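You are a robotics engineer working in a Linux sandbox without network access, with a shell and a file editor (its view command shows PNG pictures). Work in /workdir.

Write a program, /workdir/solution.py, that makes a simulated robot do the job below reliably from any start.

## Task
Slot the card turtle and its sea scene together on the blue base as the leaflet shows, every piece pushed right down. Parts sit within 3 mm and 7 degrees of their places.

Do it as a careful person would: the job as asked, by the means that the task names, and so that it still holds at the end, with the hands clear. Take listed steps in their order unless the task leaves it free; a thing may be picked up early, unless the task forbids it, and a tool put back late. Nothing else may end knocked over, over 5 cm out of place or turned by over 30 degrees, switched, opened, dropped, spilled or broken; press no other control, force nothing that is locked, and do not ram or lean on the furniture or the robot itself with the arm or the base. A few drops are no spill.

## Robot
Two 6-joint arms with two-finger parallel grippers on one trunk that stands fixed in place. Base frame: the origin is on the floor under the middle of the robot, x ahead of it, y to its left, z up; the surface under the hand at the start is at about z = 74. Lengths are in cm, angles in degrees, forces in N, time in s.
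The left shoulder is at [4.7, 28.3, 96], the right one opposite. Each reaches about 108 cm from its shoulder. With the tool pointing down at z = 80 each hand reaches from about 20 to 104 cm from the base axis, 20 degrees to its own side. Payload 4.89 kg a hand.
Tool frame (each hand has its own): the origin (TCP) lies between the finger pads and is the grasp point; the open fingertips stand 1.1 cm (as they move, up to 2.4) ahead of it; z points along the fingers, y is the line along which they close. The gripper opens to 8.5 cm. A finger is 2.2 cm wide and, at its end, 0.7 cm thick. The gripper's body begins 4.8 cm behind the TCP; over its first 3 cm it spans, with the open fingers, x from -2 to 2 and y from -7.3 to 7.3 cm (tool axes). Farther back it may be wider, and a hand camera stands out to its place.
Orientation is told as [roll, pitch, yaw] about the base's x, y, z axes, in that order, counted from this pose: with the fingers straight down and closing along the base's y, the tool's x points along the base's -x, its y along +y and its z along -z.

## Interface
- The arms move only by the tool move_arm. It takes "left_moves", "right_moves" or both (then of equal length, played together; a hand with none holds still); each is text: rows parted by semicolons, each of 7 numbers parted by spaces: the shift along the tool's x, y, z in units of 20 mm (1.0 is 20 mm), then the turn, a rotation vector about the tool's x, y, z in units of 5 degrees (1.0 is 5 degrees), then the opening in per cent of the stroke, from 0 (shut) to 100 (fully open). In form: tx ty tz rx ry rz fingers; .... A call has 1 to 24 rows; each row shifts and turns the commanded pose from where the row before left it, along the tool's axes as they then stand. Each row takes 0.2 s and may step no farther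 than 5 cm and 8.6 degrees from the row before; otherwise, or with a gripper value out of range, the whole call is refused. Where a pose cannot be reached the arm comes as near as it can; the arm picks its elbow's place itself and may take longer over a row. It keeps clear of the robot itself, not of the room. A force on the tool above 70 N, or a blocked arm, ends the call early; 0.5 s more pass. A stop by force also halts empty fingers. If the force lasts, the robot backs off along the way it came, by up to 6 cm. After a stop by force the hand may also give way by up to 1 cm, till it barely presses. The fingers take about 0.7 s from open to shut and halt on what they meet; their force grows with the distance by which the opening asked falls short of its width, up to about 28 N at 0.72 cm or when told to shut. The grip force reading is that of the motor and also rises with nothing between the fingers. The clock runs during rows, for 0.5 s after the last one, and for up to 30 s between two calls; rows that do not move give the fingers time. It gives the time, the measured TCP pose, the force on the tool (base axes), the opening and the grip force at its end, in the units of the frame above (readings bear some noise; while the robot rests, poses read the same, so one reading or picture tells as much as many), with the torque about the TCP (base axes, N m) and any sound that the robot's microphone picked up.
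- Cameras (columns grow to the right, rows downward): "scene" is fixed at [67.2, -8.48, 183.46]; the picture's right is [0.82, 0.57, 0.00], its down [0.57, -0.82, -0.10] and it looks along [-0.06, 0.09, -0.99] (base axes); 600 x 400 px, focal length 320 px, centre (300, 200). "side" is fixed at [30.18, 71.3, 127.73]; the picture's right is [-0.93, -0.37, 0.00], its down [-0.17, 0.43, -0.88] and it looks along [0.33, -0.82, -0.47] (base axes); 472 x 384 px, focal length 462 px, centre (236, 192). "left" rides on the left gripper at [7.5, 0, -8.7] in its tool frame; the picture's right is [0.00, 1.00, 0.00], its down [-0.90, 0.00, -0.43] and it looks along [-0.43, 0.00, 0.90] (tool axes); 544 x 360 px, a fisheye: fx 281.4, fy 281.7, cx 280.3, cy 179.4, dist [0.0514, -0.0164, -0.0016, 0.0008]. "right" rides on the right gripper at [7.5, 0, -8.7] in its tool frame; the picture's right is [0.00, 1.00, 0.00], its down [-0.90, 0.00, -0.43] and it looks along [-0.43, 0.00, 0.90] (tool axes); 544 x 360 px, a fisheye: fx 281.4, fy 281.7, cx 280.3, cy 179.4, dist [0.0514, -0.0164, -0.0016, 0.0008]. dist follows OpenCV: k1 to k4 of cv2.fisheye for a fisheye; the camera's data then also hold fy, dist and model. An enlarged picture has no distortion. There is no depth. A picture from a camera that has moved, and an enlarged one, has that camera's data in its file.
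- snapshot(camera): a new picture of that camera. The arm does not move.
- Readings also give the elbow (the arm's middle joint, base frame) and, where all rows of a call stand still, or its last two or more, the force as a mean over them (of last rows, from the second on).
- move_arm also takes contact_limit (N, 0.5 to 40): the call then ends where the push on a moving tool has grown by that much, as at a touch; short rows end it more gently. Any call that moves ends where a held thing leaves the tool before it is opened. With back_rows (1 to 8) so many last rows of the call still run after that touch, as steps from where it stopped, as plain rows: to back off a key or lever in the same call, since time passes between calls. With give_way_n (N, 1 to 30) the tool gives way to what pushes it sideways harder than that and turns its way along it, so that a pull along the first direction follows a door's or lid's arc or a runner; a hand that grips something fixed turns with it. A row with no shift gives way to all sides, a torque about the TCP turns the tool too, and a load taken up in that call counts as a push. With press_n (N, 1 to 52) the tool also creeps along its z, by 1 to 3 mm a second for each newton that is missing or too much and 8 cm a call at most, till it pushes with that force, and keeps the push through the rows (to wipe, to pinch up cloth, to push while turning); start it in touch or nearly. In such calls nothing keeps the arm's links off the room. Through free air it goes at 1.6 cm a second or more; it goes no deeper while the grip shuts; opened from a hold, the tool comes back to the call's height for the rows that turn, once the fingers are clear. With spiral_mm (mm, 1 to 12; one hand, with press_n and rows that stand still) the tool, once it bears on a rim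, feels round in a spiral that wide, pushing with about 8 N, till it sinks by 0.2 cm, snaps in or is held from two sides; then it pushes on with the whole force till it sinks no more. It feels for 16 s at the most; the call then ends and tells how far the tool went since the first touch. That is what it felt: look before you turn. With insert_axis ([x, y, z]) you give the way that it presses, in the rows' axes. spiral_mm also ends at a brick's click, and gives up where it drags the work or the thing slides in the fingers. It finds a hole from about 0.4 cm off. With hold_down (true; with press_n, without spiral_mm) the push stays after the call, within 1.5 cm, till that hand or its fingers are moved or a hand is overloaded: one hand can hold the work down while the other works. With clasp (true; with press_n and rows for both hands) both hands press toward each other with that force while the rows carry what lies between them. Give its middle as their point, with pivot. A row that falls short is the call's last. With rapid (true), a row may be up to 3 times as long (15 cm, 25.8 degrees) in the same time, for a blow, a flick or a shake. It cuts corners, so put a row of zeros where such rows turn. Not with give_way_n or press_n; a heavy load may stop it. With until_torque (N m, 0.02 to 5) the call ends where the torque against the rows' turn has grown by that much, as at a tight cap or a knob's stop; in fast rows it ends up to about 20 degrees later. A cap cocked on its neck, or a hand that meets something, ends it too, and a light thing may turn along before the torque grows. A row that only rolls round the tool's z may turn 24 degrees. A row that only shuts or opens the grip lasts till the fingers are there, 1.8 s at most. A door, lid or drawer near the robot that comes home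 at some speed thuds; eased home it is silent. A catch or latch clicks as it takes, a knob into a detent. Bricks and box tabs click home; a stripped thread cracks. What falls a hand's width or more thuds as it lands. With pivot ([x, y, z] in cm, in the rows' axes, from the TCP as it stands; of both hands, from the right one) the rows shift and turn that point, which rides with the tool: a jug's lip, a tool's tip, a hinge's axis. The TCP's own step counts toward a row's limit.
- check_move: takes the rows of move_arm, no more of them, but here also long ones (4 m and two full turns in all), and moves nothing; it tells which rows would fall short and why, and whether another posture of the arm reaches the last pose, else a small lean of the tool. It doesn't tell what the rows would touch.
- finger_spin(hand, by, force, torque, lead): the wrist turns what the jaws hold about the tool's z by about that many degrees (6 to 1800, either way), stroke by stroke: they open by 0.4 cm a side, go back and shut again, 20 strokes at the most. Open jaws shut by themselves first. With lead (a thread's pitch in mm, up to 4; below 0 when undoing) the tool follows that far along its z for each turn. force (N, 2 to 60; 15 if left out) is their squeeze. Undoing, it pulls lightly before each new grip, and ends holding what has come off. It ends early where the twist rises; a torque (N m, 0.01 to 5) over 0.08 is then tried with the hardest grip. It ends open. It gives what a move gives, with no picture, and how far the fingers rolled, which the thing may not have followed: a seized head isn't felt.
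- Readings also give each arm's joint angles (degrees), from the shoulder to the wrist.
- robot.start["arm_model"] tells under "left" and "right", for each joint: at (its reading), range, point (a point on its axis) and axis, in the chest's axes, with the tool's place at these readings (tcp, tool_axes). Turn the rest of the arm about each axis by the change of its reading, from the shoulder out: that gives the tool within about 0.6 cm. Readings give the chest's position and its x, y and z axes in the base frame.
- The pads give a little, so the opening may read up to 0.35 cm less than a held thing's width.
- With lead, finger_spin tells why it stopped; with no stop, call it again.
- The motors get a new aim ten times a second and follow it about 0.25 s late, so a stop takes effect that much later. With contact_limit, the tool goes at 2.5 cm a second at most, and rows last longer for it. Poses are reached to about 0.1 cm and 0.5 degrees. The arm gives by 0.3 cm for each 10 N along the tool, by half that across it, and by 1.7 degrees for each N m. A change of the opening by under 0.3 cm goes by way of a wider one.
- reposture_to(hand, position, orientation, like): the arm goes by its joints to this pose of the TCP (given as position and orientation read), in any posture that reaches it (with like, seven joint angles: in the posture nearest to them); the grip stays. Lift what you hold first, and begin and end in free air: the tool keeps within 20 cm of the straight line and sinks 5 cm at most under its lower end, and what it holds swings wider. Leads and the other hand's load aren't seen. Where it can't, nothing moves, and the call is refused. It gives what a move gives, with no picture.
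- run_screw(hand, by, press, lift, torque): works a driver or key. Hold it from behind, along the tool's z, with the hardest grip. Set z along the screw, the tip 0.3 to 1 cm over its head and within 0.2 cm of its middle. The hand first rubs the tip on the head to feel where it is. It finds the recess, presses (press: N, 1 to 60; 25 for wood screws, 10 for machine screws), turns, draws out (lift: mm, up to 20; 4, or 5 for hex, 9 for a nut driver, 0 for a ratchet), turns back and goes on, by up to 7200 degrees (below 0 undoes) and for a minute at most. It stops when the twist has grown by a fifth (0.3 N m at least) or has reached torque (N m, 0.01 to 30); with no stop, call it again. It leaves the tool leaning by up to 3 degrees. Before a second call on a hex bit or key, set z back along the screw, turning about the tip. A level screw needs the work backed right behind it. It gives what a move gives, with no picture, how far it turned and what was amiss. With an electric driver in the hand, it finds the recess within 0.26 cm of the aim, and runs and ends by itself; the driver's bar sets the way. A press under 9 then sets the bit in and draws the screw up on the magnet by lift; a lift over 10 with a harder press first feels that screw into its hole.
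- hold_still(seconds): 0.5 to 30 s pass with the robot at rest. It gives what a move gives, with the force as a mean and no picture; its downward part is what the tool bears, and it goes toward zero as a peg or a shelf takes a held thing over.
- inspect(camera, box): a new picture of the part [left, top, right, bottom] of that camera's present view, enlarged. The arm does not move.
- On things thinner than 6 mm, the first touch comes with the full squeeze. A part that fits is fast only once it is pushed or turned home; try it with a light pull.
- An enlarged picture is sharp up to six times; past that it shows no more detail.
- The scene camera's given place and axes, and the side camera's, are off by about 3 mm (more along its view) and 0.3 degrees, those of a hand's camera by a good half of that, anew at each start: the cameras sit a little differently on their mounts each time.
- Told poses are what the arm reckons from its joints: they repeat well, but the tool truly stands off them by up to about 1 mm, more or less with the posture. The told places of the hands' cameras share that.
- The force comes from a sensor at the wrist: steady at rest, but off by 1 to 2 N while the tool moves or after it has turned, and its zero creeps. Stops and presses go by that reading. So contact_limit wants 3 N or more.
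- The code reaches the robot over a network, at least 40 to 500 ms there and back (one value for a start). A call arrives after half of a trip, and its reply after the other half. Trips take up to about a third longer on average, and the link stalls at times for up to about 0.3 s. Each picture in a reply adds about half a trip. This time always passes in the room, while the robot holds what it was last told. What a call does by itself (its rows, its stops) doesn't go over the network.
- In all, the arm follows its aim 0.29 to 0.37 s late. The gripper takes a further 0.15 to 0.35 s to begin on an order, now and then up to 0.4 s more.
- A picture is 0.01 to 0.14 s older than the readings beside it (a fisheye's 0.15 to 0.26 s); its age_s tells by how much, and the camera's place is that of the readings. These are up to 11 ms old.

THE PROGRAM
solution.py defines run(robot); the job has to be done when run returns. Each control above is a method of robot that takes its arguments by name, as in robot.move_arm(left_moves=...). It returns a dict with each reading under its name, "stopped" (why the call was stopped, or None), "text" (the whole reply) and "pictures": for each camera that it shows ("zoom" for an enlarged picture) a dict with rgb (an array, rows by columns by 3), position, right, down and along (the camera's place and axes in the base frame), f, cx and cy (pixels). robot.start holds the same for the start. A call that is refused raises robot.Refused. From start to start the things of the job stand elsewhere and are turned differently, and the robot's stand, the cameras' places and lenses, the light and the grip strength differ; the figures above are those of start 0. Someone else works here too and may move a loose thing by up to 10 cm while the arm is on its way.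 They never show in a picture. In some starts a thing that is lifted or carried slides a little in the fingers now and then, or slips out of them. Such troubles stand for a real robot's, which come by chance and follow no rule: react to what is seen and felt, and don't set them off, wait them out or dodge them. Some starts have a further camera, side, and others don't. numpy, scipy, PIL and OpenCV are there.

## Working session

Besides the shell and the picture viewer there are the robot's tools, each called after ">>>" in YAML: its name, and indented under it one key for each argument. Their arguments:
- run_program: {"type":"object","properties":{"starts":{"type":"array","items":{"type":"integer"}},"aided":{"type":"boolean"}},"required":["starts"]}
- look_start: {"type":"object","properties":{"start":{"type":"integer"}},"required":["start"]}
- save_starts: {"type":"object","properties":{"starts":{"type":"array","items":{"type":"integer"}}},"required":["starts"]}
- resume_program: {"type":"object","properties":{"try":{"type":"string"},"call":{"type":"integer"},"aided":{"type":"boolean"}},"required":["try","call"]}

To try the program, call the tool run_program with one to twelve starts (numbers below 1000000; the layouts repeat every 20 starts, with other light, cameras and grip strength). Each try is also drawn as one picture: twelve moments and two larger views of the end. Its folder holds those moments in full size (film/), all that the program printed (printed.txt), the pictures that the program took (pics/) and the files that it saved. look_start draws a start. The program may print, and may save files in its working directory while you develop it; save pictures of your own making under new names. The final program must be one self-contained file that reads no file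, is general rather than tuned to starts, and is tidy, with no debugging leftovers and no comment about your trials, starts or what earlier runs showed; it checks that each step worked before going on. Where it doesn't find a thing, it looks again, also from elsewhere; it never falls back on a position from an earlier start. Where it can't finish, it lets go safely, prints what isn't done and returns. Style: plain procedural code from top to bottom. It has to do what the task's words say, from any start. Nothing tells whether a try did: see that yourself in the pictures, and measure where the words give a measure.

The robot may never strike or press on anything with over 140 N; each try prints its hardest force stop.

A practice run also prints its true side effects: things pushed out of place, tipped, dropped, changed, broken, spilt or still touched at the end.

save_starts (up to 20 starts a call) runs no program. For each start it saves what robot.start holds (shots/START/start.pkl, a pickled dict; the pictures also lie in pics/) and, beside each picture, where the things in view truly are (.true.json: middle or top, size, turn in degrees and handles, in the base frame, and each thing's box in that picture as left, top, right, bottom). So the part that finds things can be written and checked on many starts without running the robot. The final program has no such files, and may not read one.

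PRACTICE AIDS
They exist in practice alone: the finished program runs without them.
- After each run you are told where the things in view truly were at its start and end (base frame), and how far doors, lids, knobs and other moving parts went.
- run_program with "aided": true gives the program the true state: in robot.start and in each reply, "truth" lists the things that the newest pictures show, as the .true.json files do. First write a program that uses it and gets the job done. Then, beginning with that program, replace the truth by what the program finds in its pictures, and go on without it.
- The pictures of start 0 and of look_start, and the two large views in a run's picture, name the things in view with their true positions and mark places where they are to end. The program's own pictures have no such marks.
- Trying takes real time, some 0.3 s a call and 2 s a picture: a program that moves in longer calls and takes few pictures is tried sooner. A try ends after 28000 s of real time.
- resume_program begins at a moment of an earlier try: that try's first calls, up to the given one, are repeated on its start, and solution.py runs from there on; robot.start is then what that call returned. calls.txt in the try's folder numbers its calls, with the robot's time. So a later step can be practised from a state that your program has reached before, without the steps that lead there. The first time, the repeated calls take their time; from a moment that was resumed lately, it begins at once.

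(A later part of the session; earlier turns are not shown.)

```bash
cd /workdir && cat src/g* src/h*
```

```text
# ---------------------------------------------------------------- choosing grips
# A grip is the tool's pose in the piece's frame. Costs rank the choices; the lowest is taken.

FROM_ABOVE = inverse(UPRIGHT) @ pointing_down(90)  # fingers on the faces, coming from the top edge
FLIPS = (np.eye(4), turn("z", 180))
EDGE_BITE = 0.8  # how far the fingertips pass a card that they hold by its edges, where there is room
STEEPEST = 52  # the most that a hand leans near the tray
HANDOVER_COST = 2.5


@cache
def face_grips(name):
    """Grips with a pad on each face of the card."""
    kind, grips = KINDS[name], []
    for angle in range(0, 360, 15):
        frame = turn("z", angle)
        x, y, _ = place(inverse(frame), kind.area).T
        for across in np.arange(-10, 10.1, 0.5):
            between = y[np.abs(x - across) < 1.1]
            for depth in DEPTHS[not kind.tab:] if len(between) else ():
                tip = y[np.abs(x - across) < 1.6].max() - depth
                area = (between > tip).sum() * 0.2 ** 2
                if area > 1.3:
                    at = frame @ shift(across, tip + fingertip(CARD), 0) @ FROM_ABOVE
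                    cost = 1 - 0.13 * min(area, 7) + 0.04 * abs(across - x.mean())
                    grips += [SimpleNamespace(pose=at @ flip, width=CARD, depth=depth, cost=cost) for flip in FLIPS]
    return grips


@cache
def edge_grips(name):
    """Grips on two opposite edges of the card, for one that lies flat."""
    kind, grips = KINDS[name], []
    edge, offsets = along_line(kind.outline, 0.05), np.arange(-12, 12, 0.1)
    approaches = [turn("y", angle) @ flip for angle in (0, 25, -25, 180, 155, 205) for flip in FLIPS]
    for angle in range(0, 180, 10):
        frame = turn("z", angle)
        x, y, _ = place(inverse(frame), edge).T
        between = np.abs(x - offsets[:, None]) < 1.05
        high, low = np.where(between, y, -20).max(1), np.where(between, y, 20).min(1)
        # Both pads must bear on edges that face them, opposite each other, even if the hand is a little off.
        touching = [np.ma.array(np.broadcast_to(x, between.shape), mask=~between | (np.abs(y - side[:, None]) > 0.05))
                    for side in (high, low)]
        skew = np.maximum(touching[0].min(1) - touching[1].max(1), touching[1].min(1) - touching[0].max(1)).filled(9)
        even = np.maximum(np.abs(np.gradient(high)), np.abs(np.gradient(low))) < 0.035
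        leeway = 0.1 * ndimage.distance_transform_edt(even & (skew < 0.12 * (high - low)) & (np.abs(high - low - 4.3) < 3.2))
        for i in np.flatnonzero(leeway[::2] > 0.25) * 2:
            width, at = high[i] - low[i], frame @ shift(offsets[i], (high[i] + low[i]) / 2, 0)
            cost = 1.5 - min(leeway[i], 0.6) + 0.05 * abs(offsets[i] - x.mean()) + max(0, skew[i])
            grips += [SimpleNamespace(pose=at @ approach @ shift(0, 0, EDGE_BITE - fingertip(width)), width=width, depth=EDGE_BITE,
                                      cost=cost + 0.3 * (abs(approach[2, 2]) < 1)) for approach in approaches]
    return grips


def lean_of(goal):
    return np.degrees(np.arccos(np.clip(-goal[2, 2], -1, 1)))


def posture_cost(job, hand, goal):
    """Prefers an upright hand with its camera away from the other hand, on an arm that is not stretched."""
    return (lean_of(goal) / 45) ** 2 + 0.1 * (1 - SIDE[hand] * goal[0, 0]) + 0.02 * max(0, 6 - posture(job, hand, goal).spare)


def hover_height(kind):
    return 3.0 if kind.tab else 9.0


def places(piece):
    """The poses in which the piece is as the leaflet shows."""
    return [piece.place, piece.place @ turn("y", 180)][:1 + piece.kind.symmetric]


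def plan_insertion(job, piece, hand, grip, points, slack=0.0):
    """The cost of setting the piece in its place with this grip, and the piece's pose there."""
    best, boxes = (np.inf, None), hand_boxes(AJAR)
    lever = abs(place(grip.pose, (0, 0, 1.2))[0])
    for target in places(piece) if grip.width == CARD else ():
        seat = target @ grip.pose
        if lean_of(seat) > 35 or not in_reach(job, hand, seat, shift(0, 0, hover_height(piece.kind) + 1) @ seat):
            continue
        room, height = gap(seat, boxes, points) + slack, gap_to_ground(seat, boxes) + slack
        # An arch that is well into the ribs can be let go a little short of the base.
        if height > 0.4 and (room > 0.1 or not piece.kind.tab and gap(shift(0, 0, 3.5) @ seat, boxes, points) > 0):
            cost = posture_cost(job, hand, seat) + lean_of(seat) / 40 + 0.06 * lever ** 2 + 0.5 * np.clip(0.4 - room, 0, 0.4) + (room <= 0.1)
            best = min(best, (cost, target), key=lambda plan: plan[0])
    return best


def target_for(job, piece):
    """The pose in which the held piece can be set in its place; None if the grip does not allow it."""
    return plan_insertion(job, piece, piece.hand, piece.grip, obstacles(job), slack=0.15)[1]


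def takers(job, piece, hand):
    """The grips by which this hand may take the piece from the other, with all that they cost, the best first."""
    points, ranked = obstacles(job, but=piece), []
    for grip in face_grips(piece.kind.name):
        cost = plan_insertion(job, piece, hand, grip, points)[0] if grip.pose[1, 2] < -0.8 else np.inf
        # Failing that, a grip that leaves the top free for handing the piece back.
        top = np.linalg.norm(place(grip.pose, (0, 0, 1.2))[:2] - (0, piece.kind.outline[:, 1].max()))
        ranked.append((grip.cost + min(cost, 2 * HANDOVER_COST + max(0, 4 - top) + abs(grip.pose[1, 2])), grip))
    return sorted(ranked, key=lambda entry: entry[0])


def plan_handover(held, ranked):
    """The cost of the best of the ranked grips that keeps clear of the holding hand, and that grip."""
    best = (np.inf, None)
    giver, giver_boxes = place(held.pose, hand_points(held.width)), hand_boxes(held.width + 1)
    taker, taker_boxes = hand_points(TAKING), hand_boxes(TAKING)
    for cost, grip in ranked:
        if cost > best[0]:
            break
        apart = np.degrees(np.arccos(np.clip(held.pose[:3, 2] @ grip.pose[:3, 2], -1, 1)))
        cost += ((apart - 90) / 60) ** 2
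        if 55 < apart < 137 and cost < best[0]:
            room = min(gap(grip.pose, taker_boxes, giver), gap(held.pose, giver_boxes, place(grip.pose, taker)))
            if room > 0.15:
                best = min(best, (cost + 1.5 * max(0, 0.6 - room), grip), key=lambda plan: plan[0])
    return HANDOVER_COST + best[0], best[1]


def pick_options(piece):
    """Ways to close the fingers on the piece as it stands or lies: least cost, grip, tool pose and opening."""
    options = []
    for askew in (0,) if piece.standing else (0, 18, -18, 36, -36):
        # Fingers that come a little askew set a leaning card upright as they shut.
        swing = shift(0, 0, 1.4) @ turn("x", askew) @ shift(0, 0, -1.4)
        opening = 1.3 + 0.3 * piece.kind.middle[1] if piece.standing else 2 + abs(askew) / 20
        options += [(grip.cost + abs(askew) / 45, grip, piece.pose @ grip.pose @ swing, opening)
                    for grip in face_grips(piece.kind.name) if askew == 0 or grip.depth < 2.5]
    if not piece.standing:
        options += [(grip.cost + HANDOVER_COST, grip, piece.pose @ grip.pose, min(STROKE, grip.width + 1.4))
                    for grip in edge_grips(piece.kind.name)]
    options = [option for option in options if lean_of(option[2]) < STEEPEST]
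    return sorted(options, key=lambda option: option[0] + (lean_of(option[2]) / 45) ** 2)


def plan_pick(job, piece):
    """The best way to take the piece up, all the way to its place considered, or None if there is none."""
    best, ranked = None, {}
    points, own = obstacles(job, but=piece), place(piece.pose, piece.kind.cloud)
    near = points[np.linalg.norm(points - own.mean(0), axis=1) < 24]
    for least, grip, goal, opening in pick_options(piece):
        if best and least + (lean_of(goal) / 45) ** 2 > best.cost:
            break
        boxes, by_edges = np.r_[hand_boxes(opening), hand_boxes(grip.width)], grip.width > CARD
        short = -gap_to_ground(goal, boxes) / -goal[2, 2]
        if short > ((EDGE_BITE - 0.08 if abs(grip.pose[2, 2]) > 0.99 else 0.3) if by_edges else -0.3):
            continue
        if by_edges and short > 0:
            back = shift(0, 0, -short)
            grip, goal = SimpleNamespace(pose=grip.pose @ back, width=grip.width, depth=EDGE_BITE - short, cost=grip.cost), goal @ back
            least += 0.4 * short
        room = gap(goal, boxes, near)
        if room < (0 if piece.standing else 0.15) or not by_edges and gap(goal, hand_boxes(opening), own) < 0.1:
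            continue
        least += (1 if piece.standing else 2.5) * max(0, 0.7 - room) + 0.5 * sum(
            np.abs(goal - failed).max() < 1 for failed in piece.failed) ** 2
        for hand in HANDS:
            if SIDE[hand] * goal[0, 3] < -17 or not in_reach(job, hand, goal, goal @ shift(0, 0, -4), shift(0, 0, 4) @ goal):
                continue
            cost = least + posture_cost(job, hand, goal) + 0.02 * max(0, -SIDE[hand] * goal[0, 3])
            cost -= HANDOVER_COST * by_edges
            after = plan_insertion(job, piece, hand, grip, points)[0]
            direct = np.isfinite(after)
            if not direct and (not best or cost + HANDOVER_COST < best.cost) and not (piece.standing and best):
                if hand not in ranked:
                    ranked[hand] = takers(job, piece, OTHER[hand])
                after = plan_handover(grip, ranked[hand])[0]
            if cost + after < (best.cost if best else np.inf):
                best = SimpleNamespace(cost=cost + after, hand=hand, grip=grip, goal=goal, opening=opening, direct=direct)
    return best


# ---------------------------------------------------------------- looking for the pieces

AROUND = [(0, 22), (80, 20), (-70, 12), (130, 10), (0, -12), (40, 0)]  # yaw and lean of views from all sides


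def hand_for(spot):
    return "left" if spot[0] < 0 else "right"


def middle_of(piece):
    return place(piece.pose, piece.kind.middle)


def frame_for(kind, at, spare=1.0):
    """Points that a picture of the piece at that pose has to take in."""
    return place(at, box_around(kind.outline.min(0) - spare, kind.outline.max(0) + spare))


def look(job, hand, points):
    view = photograph(job, hand, points)
    analyse(view, job.balance[hand])
    return view


def look_at(job, hand, piece, at, spare=1.0):
    return evidence(look(job, hand, frame_for(piece.kind, at, spare)), piece.kind, others(job, piece))


def go_to_view(job, hand, target, choices, opening=STROKE):
    """Takes the hand to the first of the views that is open to it, and tells whether there was one."""
    for distance, yaw, lean, above in choices:
        goal = viewpoint(job, hand, target, distance, SIDE[hand] * yaw, lean, above)
        if np.abs(aim(job, hand) - goal).max() < 0.3:
            return True
        if in_reach(job, hand, goal) and is_clear(goal, hand_boxes(opening), obstacles(job, hand)):
            try:
                travel(job, hand, goal, opening)
                return True
            except Trouble as trouble:
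                print("Looking from elsewhere: %s" % trouble)
    return False


def upright(at):
    """The pose without its lean."""
    return shift(*at[:3, 3]) @ turn("z", np.degrees(np.arctan2(at[1, 0], at[0, 0]))) @ UPRIGHT


def laid_flat(at, pivot):
    """The pose, turned about a point until the card is level."""
    level = Rotation.align_vectors([(0, 0, 1)], [at[:3, 2] * np.sign(at[2, 2])])[0].as_matrix()
    return pose(pivot, level) @ shift(*-pivot) @ at


def follow_base(job):
    """Looks whether the base has been shifted, and if so reckons from its new place."""
    grid = plane_grid(np.arange(-27, 27, 0.05), np.arange(-24, 24, 0.05))
    for hand in HANDS:
        park(job, OTHER[hand])
        if not go_to_view(job, hand, (0, 0, 0), [(38, yaw, -10, 10) for yaw in (0, 30)]):
            continue
        view = look(job, hand, grid[::50, ::50].reshape(-1, 3))
        found = base_among(sample(np.float32(has_colour(view, "blue")), project(view, grid)) > 0.5, grid, 0.02)
        if found is not None:
            found = found @ turn("z", 180 * (found[0, 0] < 0))
            if np.any(np.abs(difference(np.eye(4), found)) > (0.3, 0.3, 1, 1, 1, 1)):
                job.base, job.room = {one: job.base[one] @ found for one in HANDS}, inverse(found) @ job.room
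            return


def survey(job):
    """Finds the pieces in the racks and gives each the nearest place that is meant for its kind."""
    wanted, found = [name for name, _, _ in LEAFLET], []
    for yaw, lean in ((0, 20), (25, 28), (-25, 12)):
        racks = {}
        for hand in HANDS if wanted else ():
            centres = [np.array([29 * SIDE[hand], y, 2]) for y in (-10, 0, 10)]
            views = [look(job, hand, box_around(centre - (13, 3, 2), centre + (13, 3, 2))) for centre in centres
                     if go_to_view(job, hand, centre, [(34, yaw, lean, 10)])]
            if views:
                racks[hand] = (views, centres[0] - (12, 4, 2), centres[-1] + (12, 4, 10))
        for one in find_in_racks(racks, wanted, found):
            found.append(one)
            wanted.remove(one.kind.name)
    for name in PIECES:
        pieces = [piece for piece in job.pieces if piece.kind.name == name]
        poses = [upright(one.pose) for one in found if one.kind.name == name]
        order = min(permutations(pieces, len(poses)),
                    key=lambda order: sum(np.linalg.norm((piece.place - at)[:2, 3]) for piece, at in zip(order, poses)))
        for piece, at in zip(order, poses):
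            piece.pose, piece.home, piece.last, piece.standing = at, at, at[:2, 3], True


def find_in_slot(job, piece):
    """Has a close look at a piece that should stand in its rack, and tells whether it does."""
    hand = hand_for(middle_of(piece))
    if not go_to_view(job, hand, middle_of(piece), [(28, yaw, 22, 12) for yaw in (0, 20, 40)], READY):
        return False
    found = fit([look_at(job, hand, piece, piece.pose)], piece.kind, piece.pose, (0.3, 0, 0.3, 1, 0.7, 0))
    if found.quality < SURE or np.any(np.abs(difference(piece.home, found.pose)) > (0.5, 0.5, 0.5, 6, 4, 4)):
        return False
    piece.pose = upright(found.pose)
    return True


def search_around(job, piece, centre, radius, distance, count):
    """The best fit of the piece within the radius of a point, from several sides; None if it is out of sight."""
    hand, views = hand_for(centre), []
    low, high = np.r_[centre[:2] - radius, TABLE], np.r_[centre[:2] + radius, 11]
    park(job, OTHER[hand])
    for yaw, lean in AROUND:
        if len(views) < count and go_to_view(job, hand, centre, [(distance, yaw, lean, 12)]):
            sphere = centre + radius * np.r_[np.eye(3), -np.eye(3)]
            views.append(evidence(look(job, hand, sphere), piece.kind, others(job, piece)))
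    if len(views) < 2:
        return None
    found = find_fallen(views, piece.kind, low, high)
    # Standing in a slot and lying flat are the likeliest ways to come to rest, so they win a near tie.
    guesses = [(at, (0.2, 0.3, 0.1, 2, 1, 2)) for at in (piece.home, piece.place)
               if at is not None and np.linalg.norm(at[:2, 3] - centre[:2]) < radius]
    if abs(found.pose[2, 2]) > 0.98:
        guesses.append((laid_flat(found.pose, middle_of(found)), (0.15, 0.15, 0.1, 0, 0, 2)))
    likely = max((fit(views, piece.kind, at, spread) for at, spread in guesses), key=lambda one: one.score, default=found)
    return likely if likely.score > 0.95 * found.score else found


def clearance(kind, at):
    """How far the card's middle plane keeps above the tray and the table."""
    points = place(at, kind.cloud)
    return (points[:, 2] - ground(points, 0.2)).min()


def is_supported(job, piece, at):
    """Whether the piece could rest at that pose."""
    return min(clearance(piece.kind, at), cKDTree(obstacles(job, but=piece)).query(place(at, piece.kind.cloud))[0].min()) < 0.9


def hunt(job, piece, everywhere):
    """Finds a piece however it lies: first where it was last, then, unless it is plain there, all over the tray."""
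    finds, radius = [], 2.5 + np.linalg.norm(piece.kind.outline - piece.kind.middle, axis=1).max()
    for spot in [piece.last, *((x, y) for y in (0, 14, -14) for x in (-29, 0, 29))]:
        rough = search_around(job, piece, np.r_[spot, 1], 16, 38, 3)
        if rough and rough.quality > 0.7 * SURE:
            close = search_around(job, piece, middle_of(rough), radius, 29, 4)
            finds += [close] if close and close.quality > SURE and is_supported(job, piece, close.pose) else []
        if finds and finds[-1].score > PLAIN and not everywhere:
            break
    if not finds:
        raise Trouble("it is nowhere to be seen")
    found = max(finds, key=lambda one: one.score)
    # What has fallen rests on the tray or the table.
    afloat = clearance(piece.kind, found.pose) - CARD / 2 * abs(found.pose[2, 2])
    piece.pose, piece.last = shift(0, 0, -afloat * (abs(afloat) < 0.35 and abs(found.pose[2, 2]) > 0.3)) @ found.pose, middle_of(found)[:2]
    piece.standing = piece.home is not None and misplacement(piece, piece.home)[0] < 0.4


def misplacement(piece, wanted):
    """How far the piece is from a pose, with 22 degrees counted as 1 cm, and that pose as nearly turned as may be."""
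    centre, results = shift(*piece.kind.middle), []
    for at in (wanted, wanted @ turn("y", 180))[:1 + piece.kind.symmetric]:
        error = difference(at @ centre, piece.pose @ centre)
        results.append((max(np.linalg.norm(error[:3]), np.linalg.norm(error[3:]) / 22), at))
    return min(results, key=lambda result: result[0])


def is_in_slot(piece):
    """Whether the piece is in its place, though it may lean or stand proud."""
    error = difference(misplacement(piece, piece.place)[1], piece.pose)
    return np.all(np.abs(error) < (0.7, 0.7 if piece.kind.tab else 3.8, 0.7, 12, 12, 12))


def watch(job, hand, piece, choice=0):
    """Takes the free hand to where it sees the piece's face just above its place."""
    target = piece.place[:3, 3] + (0, 0, hover_height(piece.kind) + piece.kind.middle[1] - 0.5)
    yaws = (35, 20, 50) if piece.kind.tab else (75, 60, 90)
    return go_to_view(job, hand, target, [(distance, yaw, 20, -14) for yaw in yaws[choice:] for distance in (34, 38)])


def observe(job, piece):
    """Has the free hand see how the piece sits in the fingers, and tells whether it could."""
    holder, kind, random = tool(job, piece.hand), piece.kind, np.random.default_rng(0)
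    expected, pads = holder @ inverse(piece.grip.pose), place(piece.grip.pose, (0, 0, 1.4))
    views = [look_at(job, OTHER[piece.hand], piece, expected, 2)]
    found = fit(views, kind, expected, (0.4, 0.8, 0, 0, 0, 6), pads)
    turns = nudges(random.uniform(-1, 1, (12000, 6)) * (2.5, 2.5, 0, 0, 0, 180))
    turns[::2] = turns[::2] @ turn("y", 180)
    other_way = best_fits(views, kind, expected @ shift(*pads) @ turns @ shift(*-pads), (0.3, 0.3, 0, 0, 0, 5), 2)[0]
    if other_way.score > found.score + 0.1:
        found = other_way
    if found.quality < SURE:
        return False
    # The slot that a piece came from tells its place in the fingers better than a picture does, unless it has slid.
    if not piece.standing or np.any(np.abs(difference(expected, found.pose)[[0, 1, 5]]) > (0.3, 0.25, 1.5)):
        piece.grip = SimpleNamespace(pose=inverse(found.pose) @ holder, width=CARD)
    return True


def looks_seated(piece, views):
    found = fit(views, piece.kind, piece.place, (0.2, 0.3, 0, 2, 0, 2))
    return found.quality > SURE and misplacement(found, piece.place)[0] < SEATED
```

```bash
cd /workdir && cat src/i* src/j*; cat dev/log.py
```

```text
# ---------------------------------------------------------------- handling the pieces

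def is_held(job, hand, width):
    return abs(job.reading[hand + "_opening"] - width) < (0.18 if width == CARD else 0.9)


def check_held(job, piece):
    if not is_held(job, piece.hand, piece.grip.width):
        raise Trouble("it is not in the %s hand" % piece.hand)


def take_hold(job, piece, plan):
    """Closes the fingers on the piece where it is."""
    hand, grip = plan.hand, plan.grip
    piece.failed.append(plan.goal)
    travel(job, hand, backed_off(job, hand, plan.goal, plan.opening), plan.opening)
    if grip.width == CARD:
        drive(job, hand, [plan.goal], step=0.5, contact_limit=6)
    else:
        # Feel for the ground, then leave room for the fingertips to swing forward.
        swing = fingertip(grip.width) - fingertip(plan.opening)
        drive(job, hand, [plan.goal @ shift(0, 0, -0.7)], step=0.5, contact_limit=5)
        felt = drive(job, hand, [plan.goal @ shift(0, 0, swing + 0.6)], step=0.12, contact_limit=4)
        drive(job, hand, [aim(job, hand) @ shift(0, 0, 0.03 - swing) if felt else plan.goal])
    if difference(plan.goal, tool(job, hand))[2] < (-0.7 if grip.width == CARD else -0.45):
        raise Trouble("the %s hand met something on its way in" % hand)
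    drive(job, hand, [], opening=max(SHUT, grip.width - 1.3), rest=3)
    # A leaning card keeps the fingers apart until it is lifted and can swing upright.
    askew = grip.width == CARD and not piece.standing and CARD < job.reading[hand + "_opening"] < plan.opening - 1
    if not (askew or is_held(job, hand, grip.width)):
        raise Trouble("the %s hand missed it" % hand)
    piece.grip = SimpleNamespace(pose=grip.pose @ shift(*difference(plan.goal, tool(job, hand))[:3] * (1, 0, 1)), width=grip.width)
    piece.hand, piece.last, piece.pose = hand, middle_of(piece)[:2], None


def pick_up(job, piece, plan):
    if piece.standing and SIDE[plan.hand] * plan.goal[0, 3] > 17:
        watch(job, OTHER[plan.hand], piece)
    else:
        park(job, OTHER[plan.hand])
    take_hold(job, piece, plan)
    drive(job, plan.hand, [shift(0, 0, 3 if piece.standing else 4) @ aim(job, plan.hand)], step=0.5, contact_limit=15)
    if job.reading["stopped"] or not is_held(job, plan.hand, plan.grip.width):
        if job.reading[plan.hand + "_opening"] > CARD / 2:
            drive(job, plan.hand, [plan.goal], step=0.5, contact_limit=4)
        piece.hand = None
        raise Trouble("it does not come up in the %s hand" % plan.hand)
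    piece.failed.pop()


def open_spots(job, hand):
    """Points on this hand's rack, the farthest from all pieces first."""
    spots, points = plane_grid(SIDE[hand] * np.arange(21, 36, 3.5), np.arange(-5, 6, 2.5)).reshape(-1, 3), obstacles(job)
    return sorted(spots, key=lambda spot: 0.1 * np.linalg.norm(spot) - min(9, np.linalg.norm(points - spot, axis=1).min(initial=9)))


def meeting_pose(job, giver, held, taken):
    """A pose of the piece at which both hands have it, each leaning towards its own side."""
    across, up = held[:3, 2] - taken[:3, 2], 0.05 * held[:3, 0] - held[:3, 2] - taken[:3, 2]
    axes = Rotation.align_vectors([(-SIDE[giver], 0, 0), (0, 0, 1)], [across, up], weights=(np.inf, 1))[0].as_matrix()
    card = pose(axes=axes) @ shift(*-place(taken, (0, 0, 1.4)))
    height, points = 9 + 0.4 * max(0, lean_of(card @ held) - 45), obstacles(job)
    for rise in (0, 3, 6, 10):
        for spot in [*open_spots(job, giver), *((x * SIDE[giver], -3, 0) for x in (17, 14, 11))]:
            for heading in (0, 20, -20, 40, -40):
                at = shift(*spot) @ shift(0, 0, height + rise) @ turn("z", heading) @ card
                if (in_reach(job, giver, at @ held, at @ held @ shift(0, 0, -8))
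                        and in_reach(job, OTHER[giver], at @ taken, at @ taken @ shift(0, 0, -8))
                        and all(is_clear(shift(0, 0, -3) @ at @ grip, hand_boxes(6), points) for grip in (held, taken))):
                    return at
    raise Trouble("the hands cannot meet")


def hand_over(job, piece):
    """Passes the piece to the other hand, for a grip with which it can be slotted in."""
    giver, taker = piece.hand, OTHER[piece.hand]
    grip = plan_handover(piece.grip, takers(job, piece, taker))[1]
    if grip is None:
        raise Trouble("the %s hand finds nowhere to take it" % taker)
    park(job, taker)
    travel(job, giver, meeting_pose(job, giver, piece.grip.pose, grip.pose) @ piece.grip.pose, load=piece)
    check_held(job, piece)
    piece.last = tool(job, giver)[:2, 3]
    goal = tool(job, giver) @ inverse(piece.grip.pose) @ grip.pose
    travel(job, taker, goal @ shift(0, 0, -grip.depth - 4), TAKING)
    move(job, taker, goal, step=0.5, contact_limit=8)
    drive(job, taker, [], opening=SHUT, rest=3)
    if not is_held(job, taker, CARD):
        raise Trouble("the %s hand missed it" % taker)
    opening = piece.grip.width + 1
    piece.hand, piece.grip, piece.standing = taker, grip, False
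    drive(job, giver, [], opening=opening, rest=2)
    move(job, giver, aim(job, giver) @ shift(0, 0, -8), step=2)
    check_held(job, piece)


def height_left(job, piece, target):
    return (tool(job, piece.hand) @ inverse(piece.grip.pose))[2, 3] - target[2, 3]


def press_home(job, piece, target, feel=False):
    """Lowers the held piece into its place and presses it down; feeling round for the slot, if asked to."""
    hand, seat = piece.hand, target @ piece.grip.pose
    drive(job, hand, [shift(0, 0, -0.1) @ seat], step=0.4, contact_limit=5)
    check_held(job, piece)
    left = height_left(job, piece, target)
    way = dict(spiral_mm=4) if feel and left > 0.6 else dict(give_way_n=2)
    drive(job, hand, [], rest=int(np.clip(6 + 10 * left, 6, 24)), press_n=8, insert_axis=[-float(part) for part in seat[2, :3]], **way)
    check_held(job, piece)


def let_go(job, piece, at):
    hand = piece.hand
    drive(job, hand, [shift(0, 0, 0.3) @ aim(job, hand)])
    drive(job, hand, [], opening=AJAR, rest=2)
    piece.hand, piece.pose, piece.last, piece.standing = None, at, at[:2, 3], False
    move(job, hand, backed_off(job, hand, aim(job, hand), AJAR), step=1.5)


def insert(job, piece):
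    """Carries the piece to its place and slots it in, unless it has slid too far in the fingers for that."""
    hand, hover = piece.hand, shift(0, 0, hover_height(piece.kind))
    target = target_for(job, piece)
    travel(job, hand, hover @ target @ piece.grip.pose, load=piece)
    for attempt in range(3):
        check_held(job, piece)
        piece.last, before = target[:2, 3], piece.grip
        if not any(watch(job, OTHER[hand], piece, choice) and observe(job, piece) for choice in range(3)) and not piece.standing:
            raise Trouble("its place in the fingers is not to be seen")
        target = target_for(job, piece)
        if target is None:
            return
        if piece.grip is not before:
            goal = hover @ target @ piece.grip.pose
            if np.abs(difference(aim(job, hand), goal)[3:]).max() > 20:
                travel(job, hand, goal, load=piece)
            move(job, hand, goal, step=1)
        press_home(job, piece, target, feel=attempt > 0)
        if height_left(job, piece, target) > 0.35:
            piece.standing = False
            observe(job, piece)
        if height_left(job, piece, target) < (0.45 if piece.kind.tab else 2.3 if attempt < 2 else 3.6):
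            return let_go(job, piece, target)
        move(job, hand, shift(0, 0, hover[2, 3] - height_left(job, piece, target)) @ aim(job, hand), step=1)
    raise Trouble("it does not go in")


def straighten(job, piece, plan):
    """Presses down, upright, a piece that is in its slot but leans or stands proud."""
    target = misplacement(piece, piece.place)[1]
    park(job, OTHER[plan.hand])
    take_hold(job, piece, plan)
    press_home(job, piece, target)
    let_go(job, piece, target)


def put_down(job, piece):
    """Lays the held piece down on a free part of a rack."""
    hand, goals = piece.hand, []
    park(job, OTHER[hand])
    for spot in open_spots(job, hand)[:5]:
        for heading in (0, 90, -90, 180):
            turned = turn("z", heading) @ pose(axes=aim(job, hand)[:3, :3])
            points = place(turned @ inverse(piece.grip.pose), piece.kind.outline)
            goals.append(shift(*(spot - (*points[:, :2].mean(0), points[:, 2].min() - 2.5))) @ turned)
    goal = next((goal for goal in goals if in_reach(job, hand, goal)), goals[0])
    travel(job, hand, goal, load=piece)
    drive(job, hand, [shift(0, 0, -2.5) @ goal], step=0.4, contact_limit=4)
    drive(job, hand, [], opening=piece.grip.width + 2, rest=3)
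    piece.hand, piece.last, piece.standing = None, goal[:2, 3], False
    drive(job, hand, [aim(job, hand) @ shift(0, 0, -6)], step=1.5)


def shoved(kind, at, rear, step, pitches):
    """How a card comes to rest when a point of its edge is pushed on by a small step; None if it is blocked."""
    pivot, hinge = place(at, rear), np.cross((0, 0, 1), at[:3, 2] * np.sign(at[2, 2]))
    slope = np.linalg.norm(hinge)
    if clearance(kind, shift(*step) @ at) < -0.6 * slope:
        return None
    poses = [nudge(np.r_[pivot + step, pitch * hinge / max(slope, 0.1)]) @ shift(*-pivot) @ at for pitch in pitches]
    return min((shift(0, 0, CARD / 2 - clearance(kind, one)) @ one for one in poses), key=lambda one: place(one, kind.middle)[2])


def pushes(job, piece, hand, angle, yaw, aside):
    """Pushes of growing length on the piece's edge with the shut fingers, so far aside of its middle, while there is room."""
    kind, at, ahead = piece.kind, piece.pose, turn("z", angle)[:3, 0]
    own, points, boxes = place(at, kind.cloud), obstacles(job, but=piece), hand_boxes(SHUT)
    rear = np.argmin(own @ ahead + 99 * (np.abs(np.cross(own - own.mean(0), ahead)[:, 2] - aside) > 0.4))
    start, tree = shift(*own[rear] - 1.6 * ahead) @ pointing_down(angle + yaw), cKDTree(points)
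    rise = 0.1 - gap_to_ground(start, boxes)
    start = shift(0, 0, rise) @ start
    if rise > fingertip(SHUT) or gap(start, boxes, own) < 0.1 or not in_reach(job, hand, start, shift(*7 * ahead) @ start):
        return
    crowded = np.mean(tree.query(own)[0] < 0.5)
    for length in np.arange(-0.6, 6.1, 0.3):
        end = shift(*ahead * (length + 0.6)) @ start
        if length > 0.1:
            # A card rides up or down a step of the tray, but keeps its lean against another piece.
            at = shoved(kind, at, kind.cloud[rear], 0.3 * ahead, (0,) if crowded else range(-5, 6))
        if at is None or gap(end, boxes, points) < 0.2 or gap_to_ground(end, boxes) < 0.05:
            return
        cloud = place(at, kind.cloud)
        room = tree.query(cloud)[0]
        if np.mean(room < 0.5) > crowded + 0.02 or place(inverse(job.room), cloud.mean(0))[1] < TABLE_EDGE + 2.3:
            return
        if length > 0.8:
            merit = min(room.min(), 4) + 3 * cloud[:, 2].mean() + ground(cloud).mean() + (1 if aside else -0.1) * length
            yield SimpleNamespace(merit=merit, start=start, end=end, result=at)


def best_pushes(job, piece, hand, asides):
    """The best push from each side that has not been tried yet, the most promising first."""
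    options = [max(pushes(job, piece, hand, *way), key=lambda push: push.merit, default=None)
               for way in product(range(0, 360, 15), (0, 90, 180, 270), asides)]
    options = [push for push in options if push and all(np.abs(push.start - tried).max() > 0.7 for tried in piece.failed)]
    return sorted(options, key=lambda push: -push.merit)


def plan_push(job, piece, hand):
    """A straight push after which the piece can be taken, else one that turns it, else None."""
    lying = piece.pose
    for push in best_pushes(job, piece, hand, (0,)):
        piece.pose = push.result
        plan, piece.pose = plan_pick(job, piece), lying
        if plan:
            return push
    return next(iter(best_pushes(job, piece, hand, (-1.3, 0, 1.3))), None)


def push_free(job, piece):
    """Pushes a piece that the fingers cannot take towards where they can, and tells whether there was a way."""
    hand = hand_for(middle_of(piece))
    push = plan_push(job, piece, hand)
    if push is None:
        return False
    piece.failed.append(push.start)
    park(job, OTHER[hand])
    travel(job, hand, backed_off(job, hand, push.start, SHUT), SHUT)
    drive(job, hand, [shift(0, 0, 0.6) @ push.start], step=0.5, contact_limit=5)
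    if drive(job, hand, [shift(0, 0, -0.5) @ push.start], step=0.12, contact_limit=4):
        drive(job, hand, [shift(0, 0, 0.04) @ aim(job, hand)])
    way = push.end[:3, 3] - push.start[:3, 3]
    drive(job, hand, [shift(*way) @ aim(job, hand)], step=0.3, contact_limit=6)
    piece.last = place(push.result, piece.kind.middle)[:2]
    move(job, hand, shift(*-0.5 * way / np.linalg.norm(way)) @ aim(job, hand), shift(0, 0, 8) @ aim(job, hand), step=1.5)
    return True


def back_off(job, piece):
    """After a mishap: notes whether the piece is still held, and draws the empty hands away from it."""
    if piece.hand and not is_held(job, piece.hand, piece.grip.width):
        piece.last, piece.hand = (piece.last + tool(job, piece.hand)[:2, 3]) / 2, None
    piece.standing = False
    for hand in HANDS:
        if hand != piece.hand and tool(job, hand)[2, 3] < 20:
            squeezing = job.reading[hand + "_opening"] > job.opening[hand] + 0.15
            drive(job, hand, [], opening=max(AJAR, job.reading[hand + "_opening"] + 0.7 * squeezing), rest=2)
            drive(job, hand, [aim(job, hand) @ shift(0, 0, -5)], step=1.5)


# ---------------------------------------------------------------- the job

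SEATED = 0.25  # how near its place a piece has to be seen


def is_seated(job, piece):
    """Looks from the piece's own side whether it is right down in its place."""
    hand = hand_for(piece.place[:2, 3])
    park(job, OTHER[hand])
    choices = [(30, 45, 22, 8), (30, 0, 0, 8)] if piece.kind.tab else [(30, 90, 25, 5), (30, 70, 25, 5)]
    return any(go_to_view(job, hand, middle_of(piece), [choice]) and looks_seated(piece, [look_at(job, hand, piece, piece.place)])
               for choice in choices)


def build(job, piece):
    """Gets one piece into its place from wherever it is, and tells whether that worked."""
    mishaps = straightened = stuck = blocked = 0
    for _ in range(14):
        try:
            if piece.hand and mishaps > 1:
                put_down(job, piece)
            if not piece.hand:
                mishaps = 0
                if not (piece.standing and find_in_slot(job, piece)):
                    follow_base(job)
                    hunt(job, piece, everywhere=stuck == 1)
                off = misplacement(piece, piece.place)[0]
                # A seated arch must never be drawn out again, for it would lift the ribs with it.
                if off < SEATED + straightened * (0.08 if piece.kind.tab else 0.25):
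                    return True
                plan = plan_pick(job, piece)
                if plan is None:
                    stuck += not push_free(job, piece)
                    if stuck > 2:
                        return False
                    continue
                if is_in_slot(piece) and straightened < 2 and plan.direct:
                    straightened += 1
                    straighten(job, piece, plan)
                    continue
                pick_up(job, piece, plan)
            if target_for(job, piece) is None:
                hand_over(job, piece)
                continue
            watcher = OTHER[piece.hand]
            insert(job, piece)
            if piece.hand:
                continue
            # The arches hide one another from the watching hand.
            if piece.kind.tab and looks_seated(piece, [look_at(job, watcher, piece, piece.place)]) or is_seated(job, piece):
                return True
        except Trouble as trouble:
            print("%s: %s" % (piece.kind.name, trouble))
            mishaps, blocked = mishaps + 1, blocked + ("blocked" in str(trouble))
            back_off(job, piece)
            if blocked > 1:
                raise
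    if piece.hand:
        put_down(job, piece)
    return False


def inspect_all(job):
    """The figures that do not look right in a last view from each side; the shell's pieces hold one another."""
    doubtful = []
    for hand in HANDS:
        park(job, OTHER[hand])
        centre = np.array([6 * SIDE[hand], 0, 3])
        views = [look(job, hand, box_around(centre - (8, 11, 3), centre + (8, 11, 5))) for yaw in (0, 50)
                 if go_to_view(job, hand, centre, [(36, yaw, 25, 8)])]
        for piece in job.pieces:
            if piece.kind.name in FIGURES and hand_for(piece.place[:2, 3]) == hand:
                if not looks_seated(piece, [evidence(view, piece.kind, others(job, piece)) for view in views]):
                    doubtful.append(piece)
    return [piece for piece in doubtful if not is_seated(job, piece)]


def new_piece(name, x, y):
    kind = KINDS[name]
    return SimpleNamespace(
        kind=kind, place=shift(x, y, 0) @ turn("z", 0 if kind.tab else 90) @ UPRIGHT,
        pose=None,  # where it is, if that is known and it is not held
        home=None, standing=False,  # its slot in the rack, and whether it stands there or was drawn straight from there
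        last=np.zeros(2),  # where to look for it first
        hand=None, grip=None,  # who holds it, and how
        failed=[],  # tool poses at which taking it has failed
        done=False)


def new_job(robot):
    start = robot.start
    return SimpleNamespace(
        robot=robot, reading=start, pieces=[new_piece(*entry) for entry in LEAFLET],
        arm={hand: measure_arm(start, hand) for hand in HANDS},
        aim={hand: told_pose(start, hand) for hand in HANDS},
        opening=dict.fromkeys(HANDS, STROKE),
        base=dict.fromkeys(HANDS, turn("z", -90)),  # the base's pose in the robot's frame, as each arm finds it
        room=np.eye(4),  # the base's first place, from which the wall, the leaflet and the table's edge are reckoned
        mount={hand: inverse(told_pose(start, hand)) @ camera_pose(start["pictures"][hand]) for hand in HANDS},
        mount_error=dict.fromkeys(HANDS, np.eye(4)), balance={})


def assemble(job):
    find_base(job)
    for hand in HANDS:
        calibrate(job, hand)
        park(job, hand)
    survey(job)
    waiting = iter(job.pieces)
    for step in STEPS:
        pieces = [next(waiting) for _ in step]
        for piece in pieces * 2:
            piece.done = piece.done or build(job, piece)
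        if not all(piece.done for piece in pieces):
            raise Trouble("a step of the leaflet cannot be finished")
    for piece in inspect_all(job):
        piece.done = build(job, piece)


def run(robot):
    job = new_job(robot)
    try:
        assemble(job)
    except (Trouble, robot.Refused) as trouble:
        print("Stopped: %s" % trouble)
    for hand in HANDS:
        try:
            for piece in job.pieces:
                if piece.hand == hand:
                    put_down(job, piece)
            park(job, hand)
        except (Trouble, robot.Refused) as trouble:
            print("Clearing away: %s" % trouble)
    missing = [piece.kind.name for piece in job.pieces if not piece.done]
    print("Not in place: " + ", ".join(missing) if missing else "All pieces are in place.")


# ---- dev logging
import pickle, time, traceback
CAP = 4500
_run = run
def run(robot):
    np.set_printoptions(precision=2, suppress=True, linewidth=200); G = globals(); t0 = time.time(); S = SimpleNamespace(job=None, n=0, piece=None, last=None, stack=[], drops=[], rng=None)
    def say(*a): print('%4.0f' % S.job.reading['t'], *a)
    def desc(T): return 'at %s u%s n%s' % (T[:3, 3], T[:3, 0], T[:3, 2])
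    def state(job): return dict(pieces=[dict(vars(p), kind=p.kind.name) for p in job.pieces], base=dict(job.base), aim=dict(job.aim), opening=dict(job.opening), balance=dict(job.balance), room=job.room, reading={k: x for k, x in job.reading.items() if k not in ('pictures', 'truth', 'arm_model')}, cur=[p is S.piece for p in job.pieces].index(True) if S.piece else None)
    def wrap(name, before=None, after=None):
        f = G[name]
        def g(*a, **k):
            if before: before(*a, **k)
            S.stack.append(name)
            try: r = f(*a, **k)
            finally: S.stack.pop()
            if after: after(r, *a, **k)
            return r
        G[name] = g
    class Rb:
        def __getattr__(s, n):
            if n == 'inspect':
                def f(**k): S.last = robot.inspect(**k); return S.last
                return f
            return getattr(robot, n)
    def made(r, *a): S.job = r; r.robot = Rb(); S.rng = np.random.default_rng(int(abs(robot.start['pictures']['scene']['position'][0]) * 1000) + SEED)
    wrap('new_job', after=made)
    def shot(v, job, hand, pts):
        if time.time() - t0 > CAP and S.stack != ['final', 'photograph'] and S.stack != ['final']: raise TimeoutError('dev time cap')
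        pickle.dump(dict(tag=' '.join(S.stack), hand=hand, view=vars(v), truth=S.last.get('truth'), balance=job.balance.get(hand), state=state(job)), open('v%03d.pkl' % S.n, 'wb')); S.n += 1
    wrap('photograph', after=shot)
    def drove(s, job, hand, goals, **k):
        if S.stack and S.stack[-1] == 'push_free' or VERBOSE and 'take_hold' in S.stack[-1:]: say('   drv', tool(job, hand)[:3, 3], job.reading[hand + '_wrist_force'], job.reading[hand + '_opening'], (s or '')[:50])
        if s and 'as was asked' not in s: say('  stop', S.stack[-3:], hand, s[:90], tool(job, hand)[:3, 3], job.reading[hand + '_opening'])
        elif not s and goals:
            e = difference(goals[-1], tool(job, hand))
            if np.abs(e[:3]).max() > 0.45 or np.abs(e[3:]).max() > 1.5: say('  off', S.stack[-3:], hand, goals[-1][:3, 3], e)
    wrap('drive', after=drove)
    wrap('calibrate', after=lambda r, job, h: say(h, job.base[h][:3, 3], difference(np.eye(4), job.mount_error[h])))
    wrap('survey', after=lambda r, job: say('survey missing', [p.kind.name for p in job.pieces if p.pose is None], S.n))
    def begin(job, p):
        S.piece = p; say('==', p.kind.name, p.place[:2, 3], 'v%d' % S.n, 'real %.0f' % (time.time() - t0)); S.drops = [1] * int(S.rng.random() < DROP(p))
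    wrap('build', before=begin, after=lambda r, job, p: r or say('FAILED', p.kind.name))
    def fitted(r, views, kind, guess, *a, **k):
        if S.stack and S.stack[-1] in ('find_in_slot', 'observe', 'looks_seated'):
            e = difference(guess, r.pose); odd = r.quality < 0.7 or np.abs(e[:3]).max() > 0.2 or np.abs(e[3:]).max() > 2.5
            if odd or VERBOSE: say('  fit', S.stack[-1], kind.name, e, 'q %.2f s %.2f' % (r.quality, r.score), 'v%d' % (S.n - 1))
    wrap('fit', after=fitted); wrap('follow_base')
    wrap('base_among', after=lambda r, *a: S.stack[-1:] == ['follow_base'] and say('  base', r if r is None else r[:2, 3]))
    for n in ('find_in_slot', 'observe', 'best_fits', 'hunt', 'travel', 'insert', 'pick_up', 'let_go', 'back_off', 'watch', 'inspect_all'): wrap(n)
    wrap('looks_seated', after=lambda r, p, v: r or say('  NOT SEATED?', p.kind.name))
    def searched(r, job, p, c, rad, *a):
        tr = [(t['centre'], t['tilt']) for t in (S.last.get('truth') or []) if r and np.linalg.norm(np.array(t['centre']) - place(job.base['right'], middle_of(r))) < 2]
        say('  search', c, 'v%d' % (S.n - 1), r and ('q %.2f s %.2f mid %s ' % (r.quality, r.score, middle_of(r)) + desc(r.pose)), [(place(inverse(job.base['right']), c_), t) for c_, t in tr])
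    wrap('search_around', after=searched)
    def planned(r, job, p):
        if 'plan_push' not in S.stack and (not p.standing or not r or lean_of(r.goal) > 1):
            say('  plan', r and '%s cost %.2f width %.1f depth %.2f lean %.0f tip %s ax %s open %.1f' % (r.hand, r.cost, r.grip.width, r.grip.depth, lean_of(r.goal), place(r.grip.pose, (0, 0, 2.3)), r.grip.pose[:3, 2], r.opening))
    wrap('plan_pick', after=planned)
    wrap('plan_push', after=lambda r, job, p, h: say('  push', r and (r.start[:3, 3], r.end[:3, 3], place(r.result, p.kind.middle), r.result[:3, 2])))
    wrap('take_hold', after=lambda r, job, p, plan: p.standing or say('  took', difference(plan.goal, tool(job, plan.hand)), job.reading[plan.hand + '_opening'], job.reading[plan.hand + '_wrist_force']))
    wrap('meeting_pose', after=lambda r, job, g, a, b: say('  meet', r[:3, 3], 'lean %.0f' % lean_of(r @ a), 'taker tip', place(b, (0, 0, 2.4)), b[:3, 2]))
    wrap('hand_over', after=lambda r, job, p: say('  handed over'))
    def pressed(r, job, p, target, feel=False):
        left = height_left(job, p, target)
        if abs(left) > 0.2 or feel or VERBOSE: say('  pressed left %.2f' % left, feel, difference(target @ p.grip.pose, tool(job, p.hand)))
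    wrap('press_home', after=pressed)
    for n in ('straighten', 'put_down', 'push_free'): wrap(n, before=lambda *a, n=n: say('  ' + n))
    mv = G['move']
    def move2(job, hand, *goals, **k):
        p = S.piece
        if S.drops and p and p.hand == hand and S.stack[-2:] == ['insert', 'travel'] and goals:
            a, b = aim(job, hand), goals[-1]; d = np.linalg.norm((b - a)[:2, 3])
            if d > 1 and S.rng.random() < max(0.35, d / 22):
                path = sweep(job, hand, a, b, 0.5); mv(job, hand, path[S.rng.integers(len(path))]); S.drops.pop(); say('  DROP', tool(job, hand)[:3, 3])
                drive(job, hand, [], opening=0.8, rest=1); drive(job, hand, [shift(0, 0, 4) @ aim(job, hand)]); drive(job, hand, [], opening=SHUT, rest=2); raise Trouble('dropped on purpose')
        return mv(job, hand, *goals, **k)
    G['move'] = move2
    try: _run(robot)
    except TimeoutError: print('TIME CAP'); return
    except Exception: print(traceback.format_exc()); return
    job = S.job; S.stack = ['final']
    if not any(p.hand for p in job.pieces): go_to_view(job, 'right', (0, 0, 3), [(38, 0, 20, 8)]); photograph(job, 'right', box_around((-14, -12, 0), (14, 12, 10))); park(job, 'right')
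    print('real', time.time() - t0)
_run2 = run
def run(robot):
    _run2(robot); print('.' * 2500)
```

```bash
cd /workdir && cat dev/odd.sh; grep -n -B8 -A10 "hand stopped\|hand the\|: the .* hand" runs/028_start51/printed.txt | cut -c1-260 | head -80; echo ------; grep -n -B8 -A10 "^sign: the" runs/028_start50/printed.txt | cut -c1-260 | head -80
```

```text
#!/bin/bash
# prints the unusual lines of a run's log
grep -v "^\.\.\.\.\." /workdir/runs/$1/printed.txt | awk '/==/{h=$0; next} /fit looks_seated/{next} /fit (find_in_slot|observe).*q (1|2)\./{next} /NOT SEATED\? small flipper/{next} /pressed left -?0.[01].* False/{next} /survey missing \[\]|^ *[0-9]+ (left|right) \[/{next} {if(h){print h; h=""} print}' | sed -e 's/(array(//; s/  */ /g; s/ at \[[^]]*\]//; s/-0\. /0 /g; s/; the commanded pose.*\[/ [/' | cut -c1-${2:-190}
8-short rib: it is not in the left hand
9- 159   base [-0.06  0.01 -0.24] q 0.50 v20
10- 176   search [-16.41   1.4    1.  ] v23 q 1.01 s 0.87 mid [-11.64  -0.95   0.05] at [-11.66   1.61   0.05] u[1.   0.01 0.  ] n[ 0.  0. -1.] []
11- 205   search [-11.64  -0.95   0.05] v27 q 1.30 s 1.12 mid [-11.69  -0.91   0.12] at [-11.69   1.65   0.12] u[ 1.  0. -0.] n[ 0.  0. -1.] []
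12- 205   plan left cost 3.96 width 5.5 depth 0.15 lean 0 tip [-4.1   2.54  0.47] ax [0. 0. 1.] open 6.9
13- 226   took [-0.02 -0.07  0.09  0.3  -0.17  0.04] 5.51 [-1.3, -0.1, 2.1]
14- 229   meet [-18.9   -4.71   6.47] lean 45 taker tip [ 0.    2.61 -0.  ] [ 0. -1. -0.]
15- 254   handed over
16:short rib: the right hand stopped in row 21 (right hand): the force on the tool changed by as much as was asked; the commanded pose now lies on the row's line, as far along as the tool got
17- 274   fit observe short rib [-0.34  0.03  0.    0.   -0.   -0.53] q 1.48 s 0.92 v28
18- 282   pressed left 0.70 False [-0.06  0.01 -0.7  -0.01 -0.26  0.01]
19- 293   stop ['build', 'insert', 'press_home'] right stopped in row 14 (right hand): it sank and bears again, or is held from two sides; the co [0.16 2.96 5.01] 0.29
20- 293   pressed left 0.03 True [-0.14  0.04 -0.03 -0.21  0.01 -0.09]
21- 297 == long rib [0. 0.] v32 real 768
22- 338 == short rib [ 0. -3.] v35 real 867
23- 386   base [ 0.06  0.05 -0.02] q 0.47 v38
24- 386 == large arch [0. 0.] v39 real 963
25- 391   fit find_in_slot large arch [-0.22  0.    0.08 -0.63  0.21  0.  ] q 2.03 s 0.91 v39
26- 440 == medium arch [-2.7  0. ] v42 real 1075
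------
67- 961   fit find_in_slot small flipper [-0.2   0.    0.07 -0.91  0.4  -0.  ] q 2.36 s 1.19 v89
68- 996   fit looks_seated small flipper [-0.23 -0.13  0.   -2.54  0.   -1.29] q 2.50 s 1.44 v91
69- 996   NOT SEATED? small flipper
70-1005   fit looks_seated small flipper [-0.2  -0.16  0.   -0.7   0.   -1.2 ] q 2.30 s 0.87 v92
71-1015   base [ 0.02  0.04 -0.04] q 0.54 v93
72-1015 == sign [ 0.  10.1] v94 real 2174
73-1019   fit find_in_slot sign [-0.18  0.   -0.07 -2.62  0.07 -0.  ] q 2.39 s 1.58 v94
74-1037   stop ['build', 'insert', 'travel'] right stopped in row 1 (right hand): the held thing left the tool; the commanded pose is now the [32.75 11.54 15.17] 0.0
75:sign: the right hand stopped in row 1 (right hand): the held thing left the tool; the commanded pose is now the measured one
76-1053   base [-0.    0.04 -0.04] q 0.57 v95
77-1073   search [32.74 11.54  1.  ] v98 q 0.79 s 0.28 mid [32.74 11.52  5.01] at [32.73 11.46 -0.11] u[ 1.    0.01 -0.  ] n[ 0.01 -1.    0.01] []
78-1102   search [32.74 11.52  5.01] v102 q 1.40 s 0.43 mid [32.74 11.54  5.08] at [32.74 11.52 -0.04] u[ 1.    0.01 -0.  ] n[ 0.01 -1.    0.  ] []
79-1127   stop ['build', 'insert', 'travel'] right stopped in row 8 (right hand): the held thing left the tool; the commanded pose is now the [ 0.14  9.97 15.16] 0.0
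80:sign: the right hand stopped in row 8 (right hand): the held thing left the tool; the commanded pose is now the measured one
81-1134   off ['build', 'back_off'] right [ 0.11  9.94 20.17] [ 0.11  0.13  0.65  0.2  -0.1   0.  ]
82-1143   base [0.03 0.01 0.28] q 0.46 v103
83-1165   search [16.44 10.76  1.  ] v106 q 0.47 s 0.12 mid [10.55  9.81  3.07] at [15.03  9.87  0.6 ] u[ 0.48 -0.    0.88] n[ 0.01 -1.   -0.01] []
84-1196   search [10.55  9.81  3.07] v110 q 1.26 s 0.35 mid [10.54  9.84  3.08] at [15.02  9.88  0.6 ] u[-0.48 -0.   -0.87] n[-0.01  1.   -0.  ] []
85-1196   plan left cost 1.95 width 0.3 depth 3.40 lean 46 tip [-0.18  8.39 -0.  ] ax [ 0.26 -0.97 -0.  ] open 2.0
86-1221   took [ 0.01 -0.11  0.01  0.16 -0.02 -0.02] 0.28 [0.4, 0.5, 0.0]
87:sign: the left hand stopped in row 16 (left hand): the force on the tool changed by as much as was asked; the commanded pose now lies on the row's line, as far along as the tool got
88-1244   fit observe sign [ 0.2   0.09 -0.   -0.    0.    0.18] q 1.77 s 1.09 v111
89-1257 == seaweed [-10.8  10.1] v113 real 2589
90-1263   fit find_in_slot seaweed [-0.27  0.    0.17 -0.55  0.5  -0.  ] q 1.59 s 0.87 v113
91-1295 == seaweed [10.8 10.1] v116 real 2683
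92-1302   fit find_in_slot seaweed [-0.25  0.    0.12 -0.53 -0.11  0.  ] q 1.61 s 0.89 v116
93-1334 == coral [  0.4 -10.1] v119 real 2768
94-1340   fit find_in_slot coral [-0.23  0.   -0.01 -0.64 -0.03 -0.  ] q 2.05 s 1.09 v119
95-1380 == starfish [-10.8 -10.1] v122 real 2865
96-1384   fit find_in_slot starfish [-0.23  0.    0.06 -0.31  0.36  0.  ] q 2.16 s 1.13 v122
97-1428   base [0.01 0.05 0.04] q 0.59 v125
```

```bash
cd /workdir && for d in runs/028_*; do echo $d $(grep -c . $d/printed.txt) $(grep "^real" $d/printed.txt) $(tail -3 $d/calls.txt | head -1 | cut -c1-60); done; head -5 runs/028_start51/calls.txt | cut -c1-200
```

```text
runs/028_start39 105 real 3068.741354942322 716 1495.7 s inspect
runs/028_start40 52 real 2627.802878379822 552 1141.3 s inspect
runs/028_start41 54 real 2811.1133885383606 624 1290.7 s inspect
runs/028_start42 53 real 2674.6494007110596 565 1160.3 s inspect
runs/028_start43 98 real 3039.9012010097504 675 1205.4 s inspect
runs/028_start44 84 real 2573.4512922763824 633 1081.0 s inspect
runs/028_start45 52 real 2560.044315814972 552 1127.1 s inspect
runs/028_start46 59 real 2606.0836334228516 559 1083.3 s inspect
runs/028_start47 130 real 3347.0136823654175 861 1636.6 s inspect
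runs/028_start48 118 real 3614.137509584427 792 1760.3 s inspect
runs/028_start50 106 real 3100.1597225666046 726 1505.3 s inspect
runs/028_start51 75 real 2704.40704870224 614 1196.3 s inspect
1 1.8 s move_arm
2 4.0 s move_arm
3 4.2 s snapshot
4 8.0 s move_arm
5 8.2 s inspect
```

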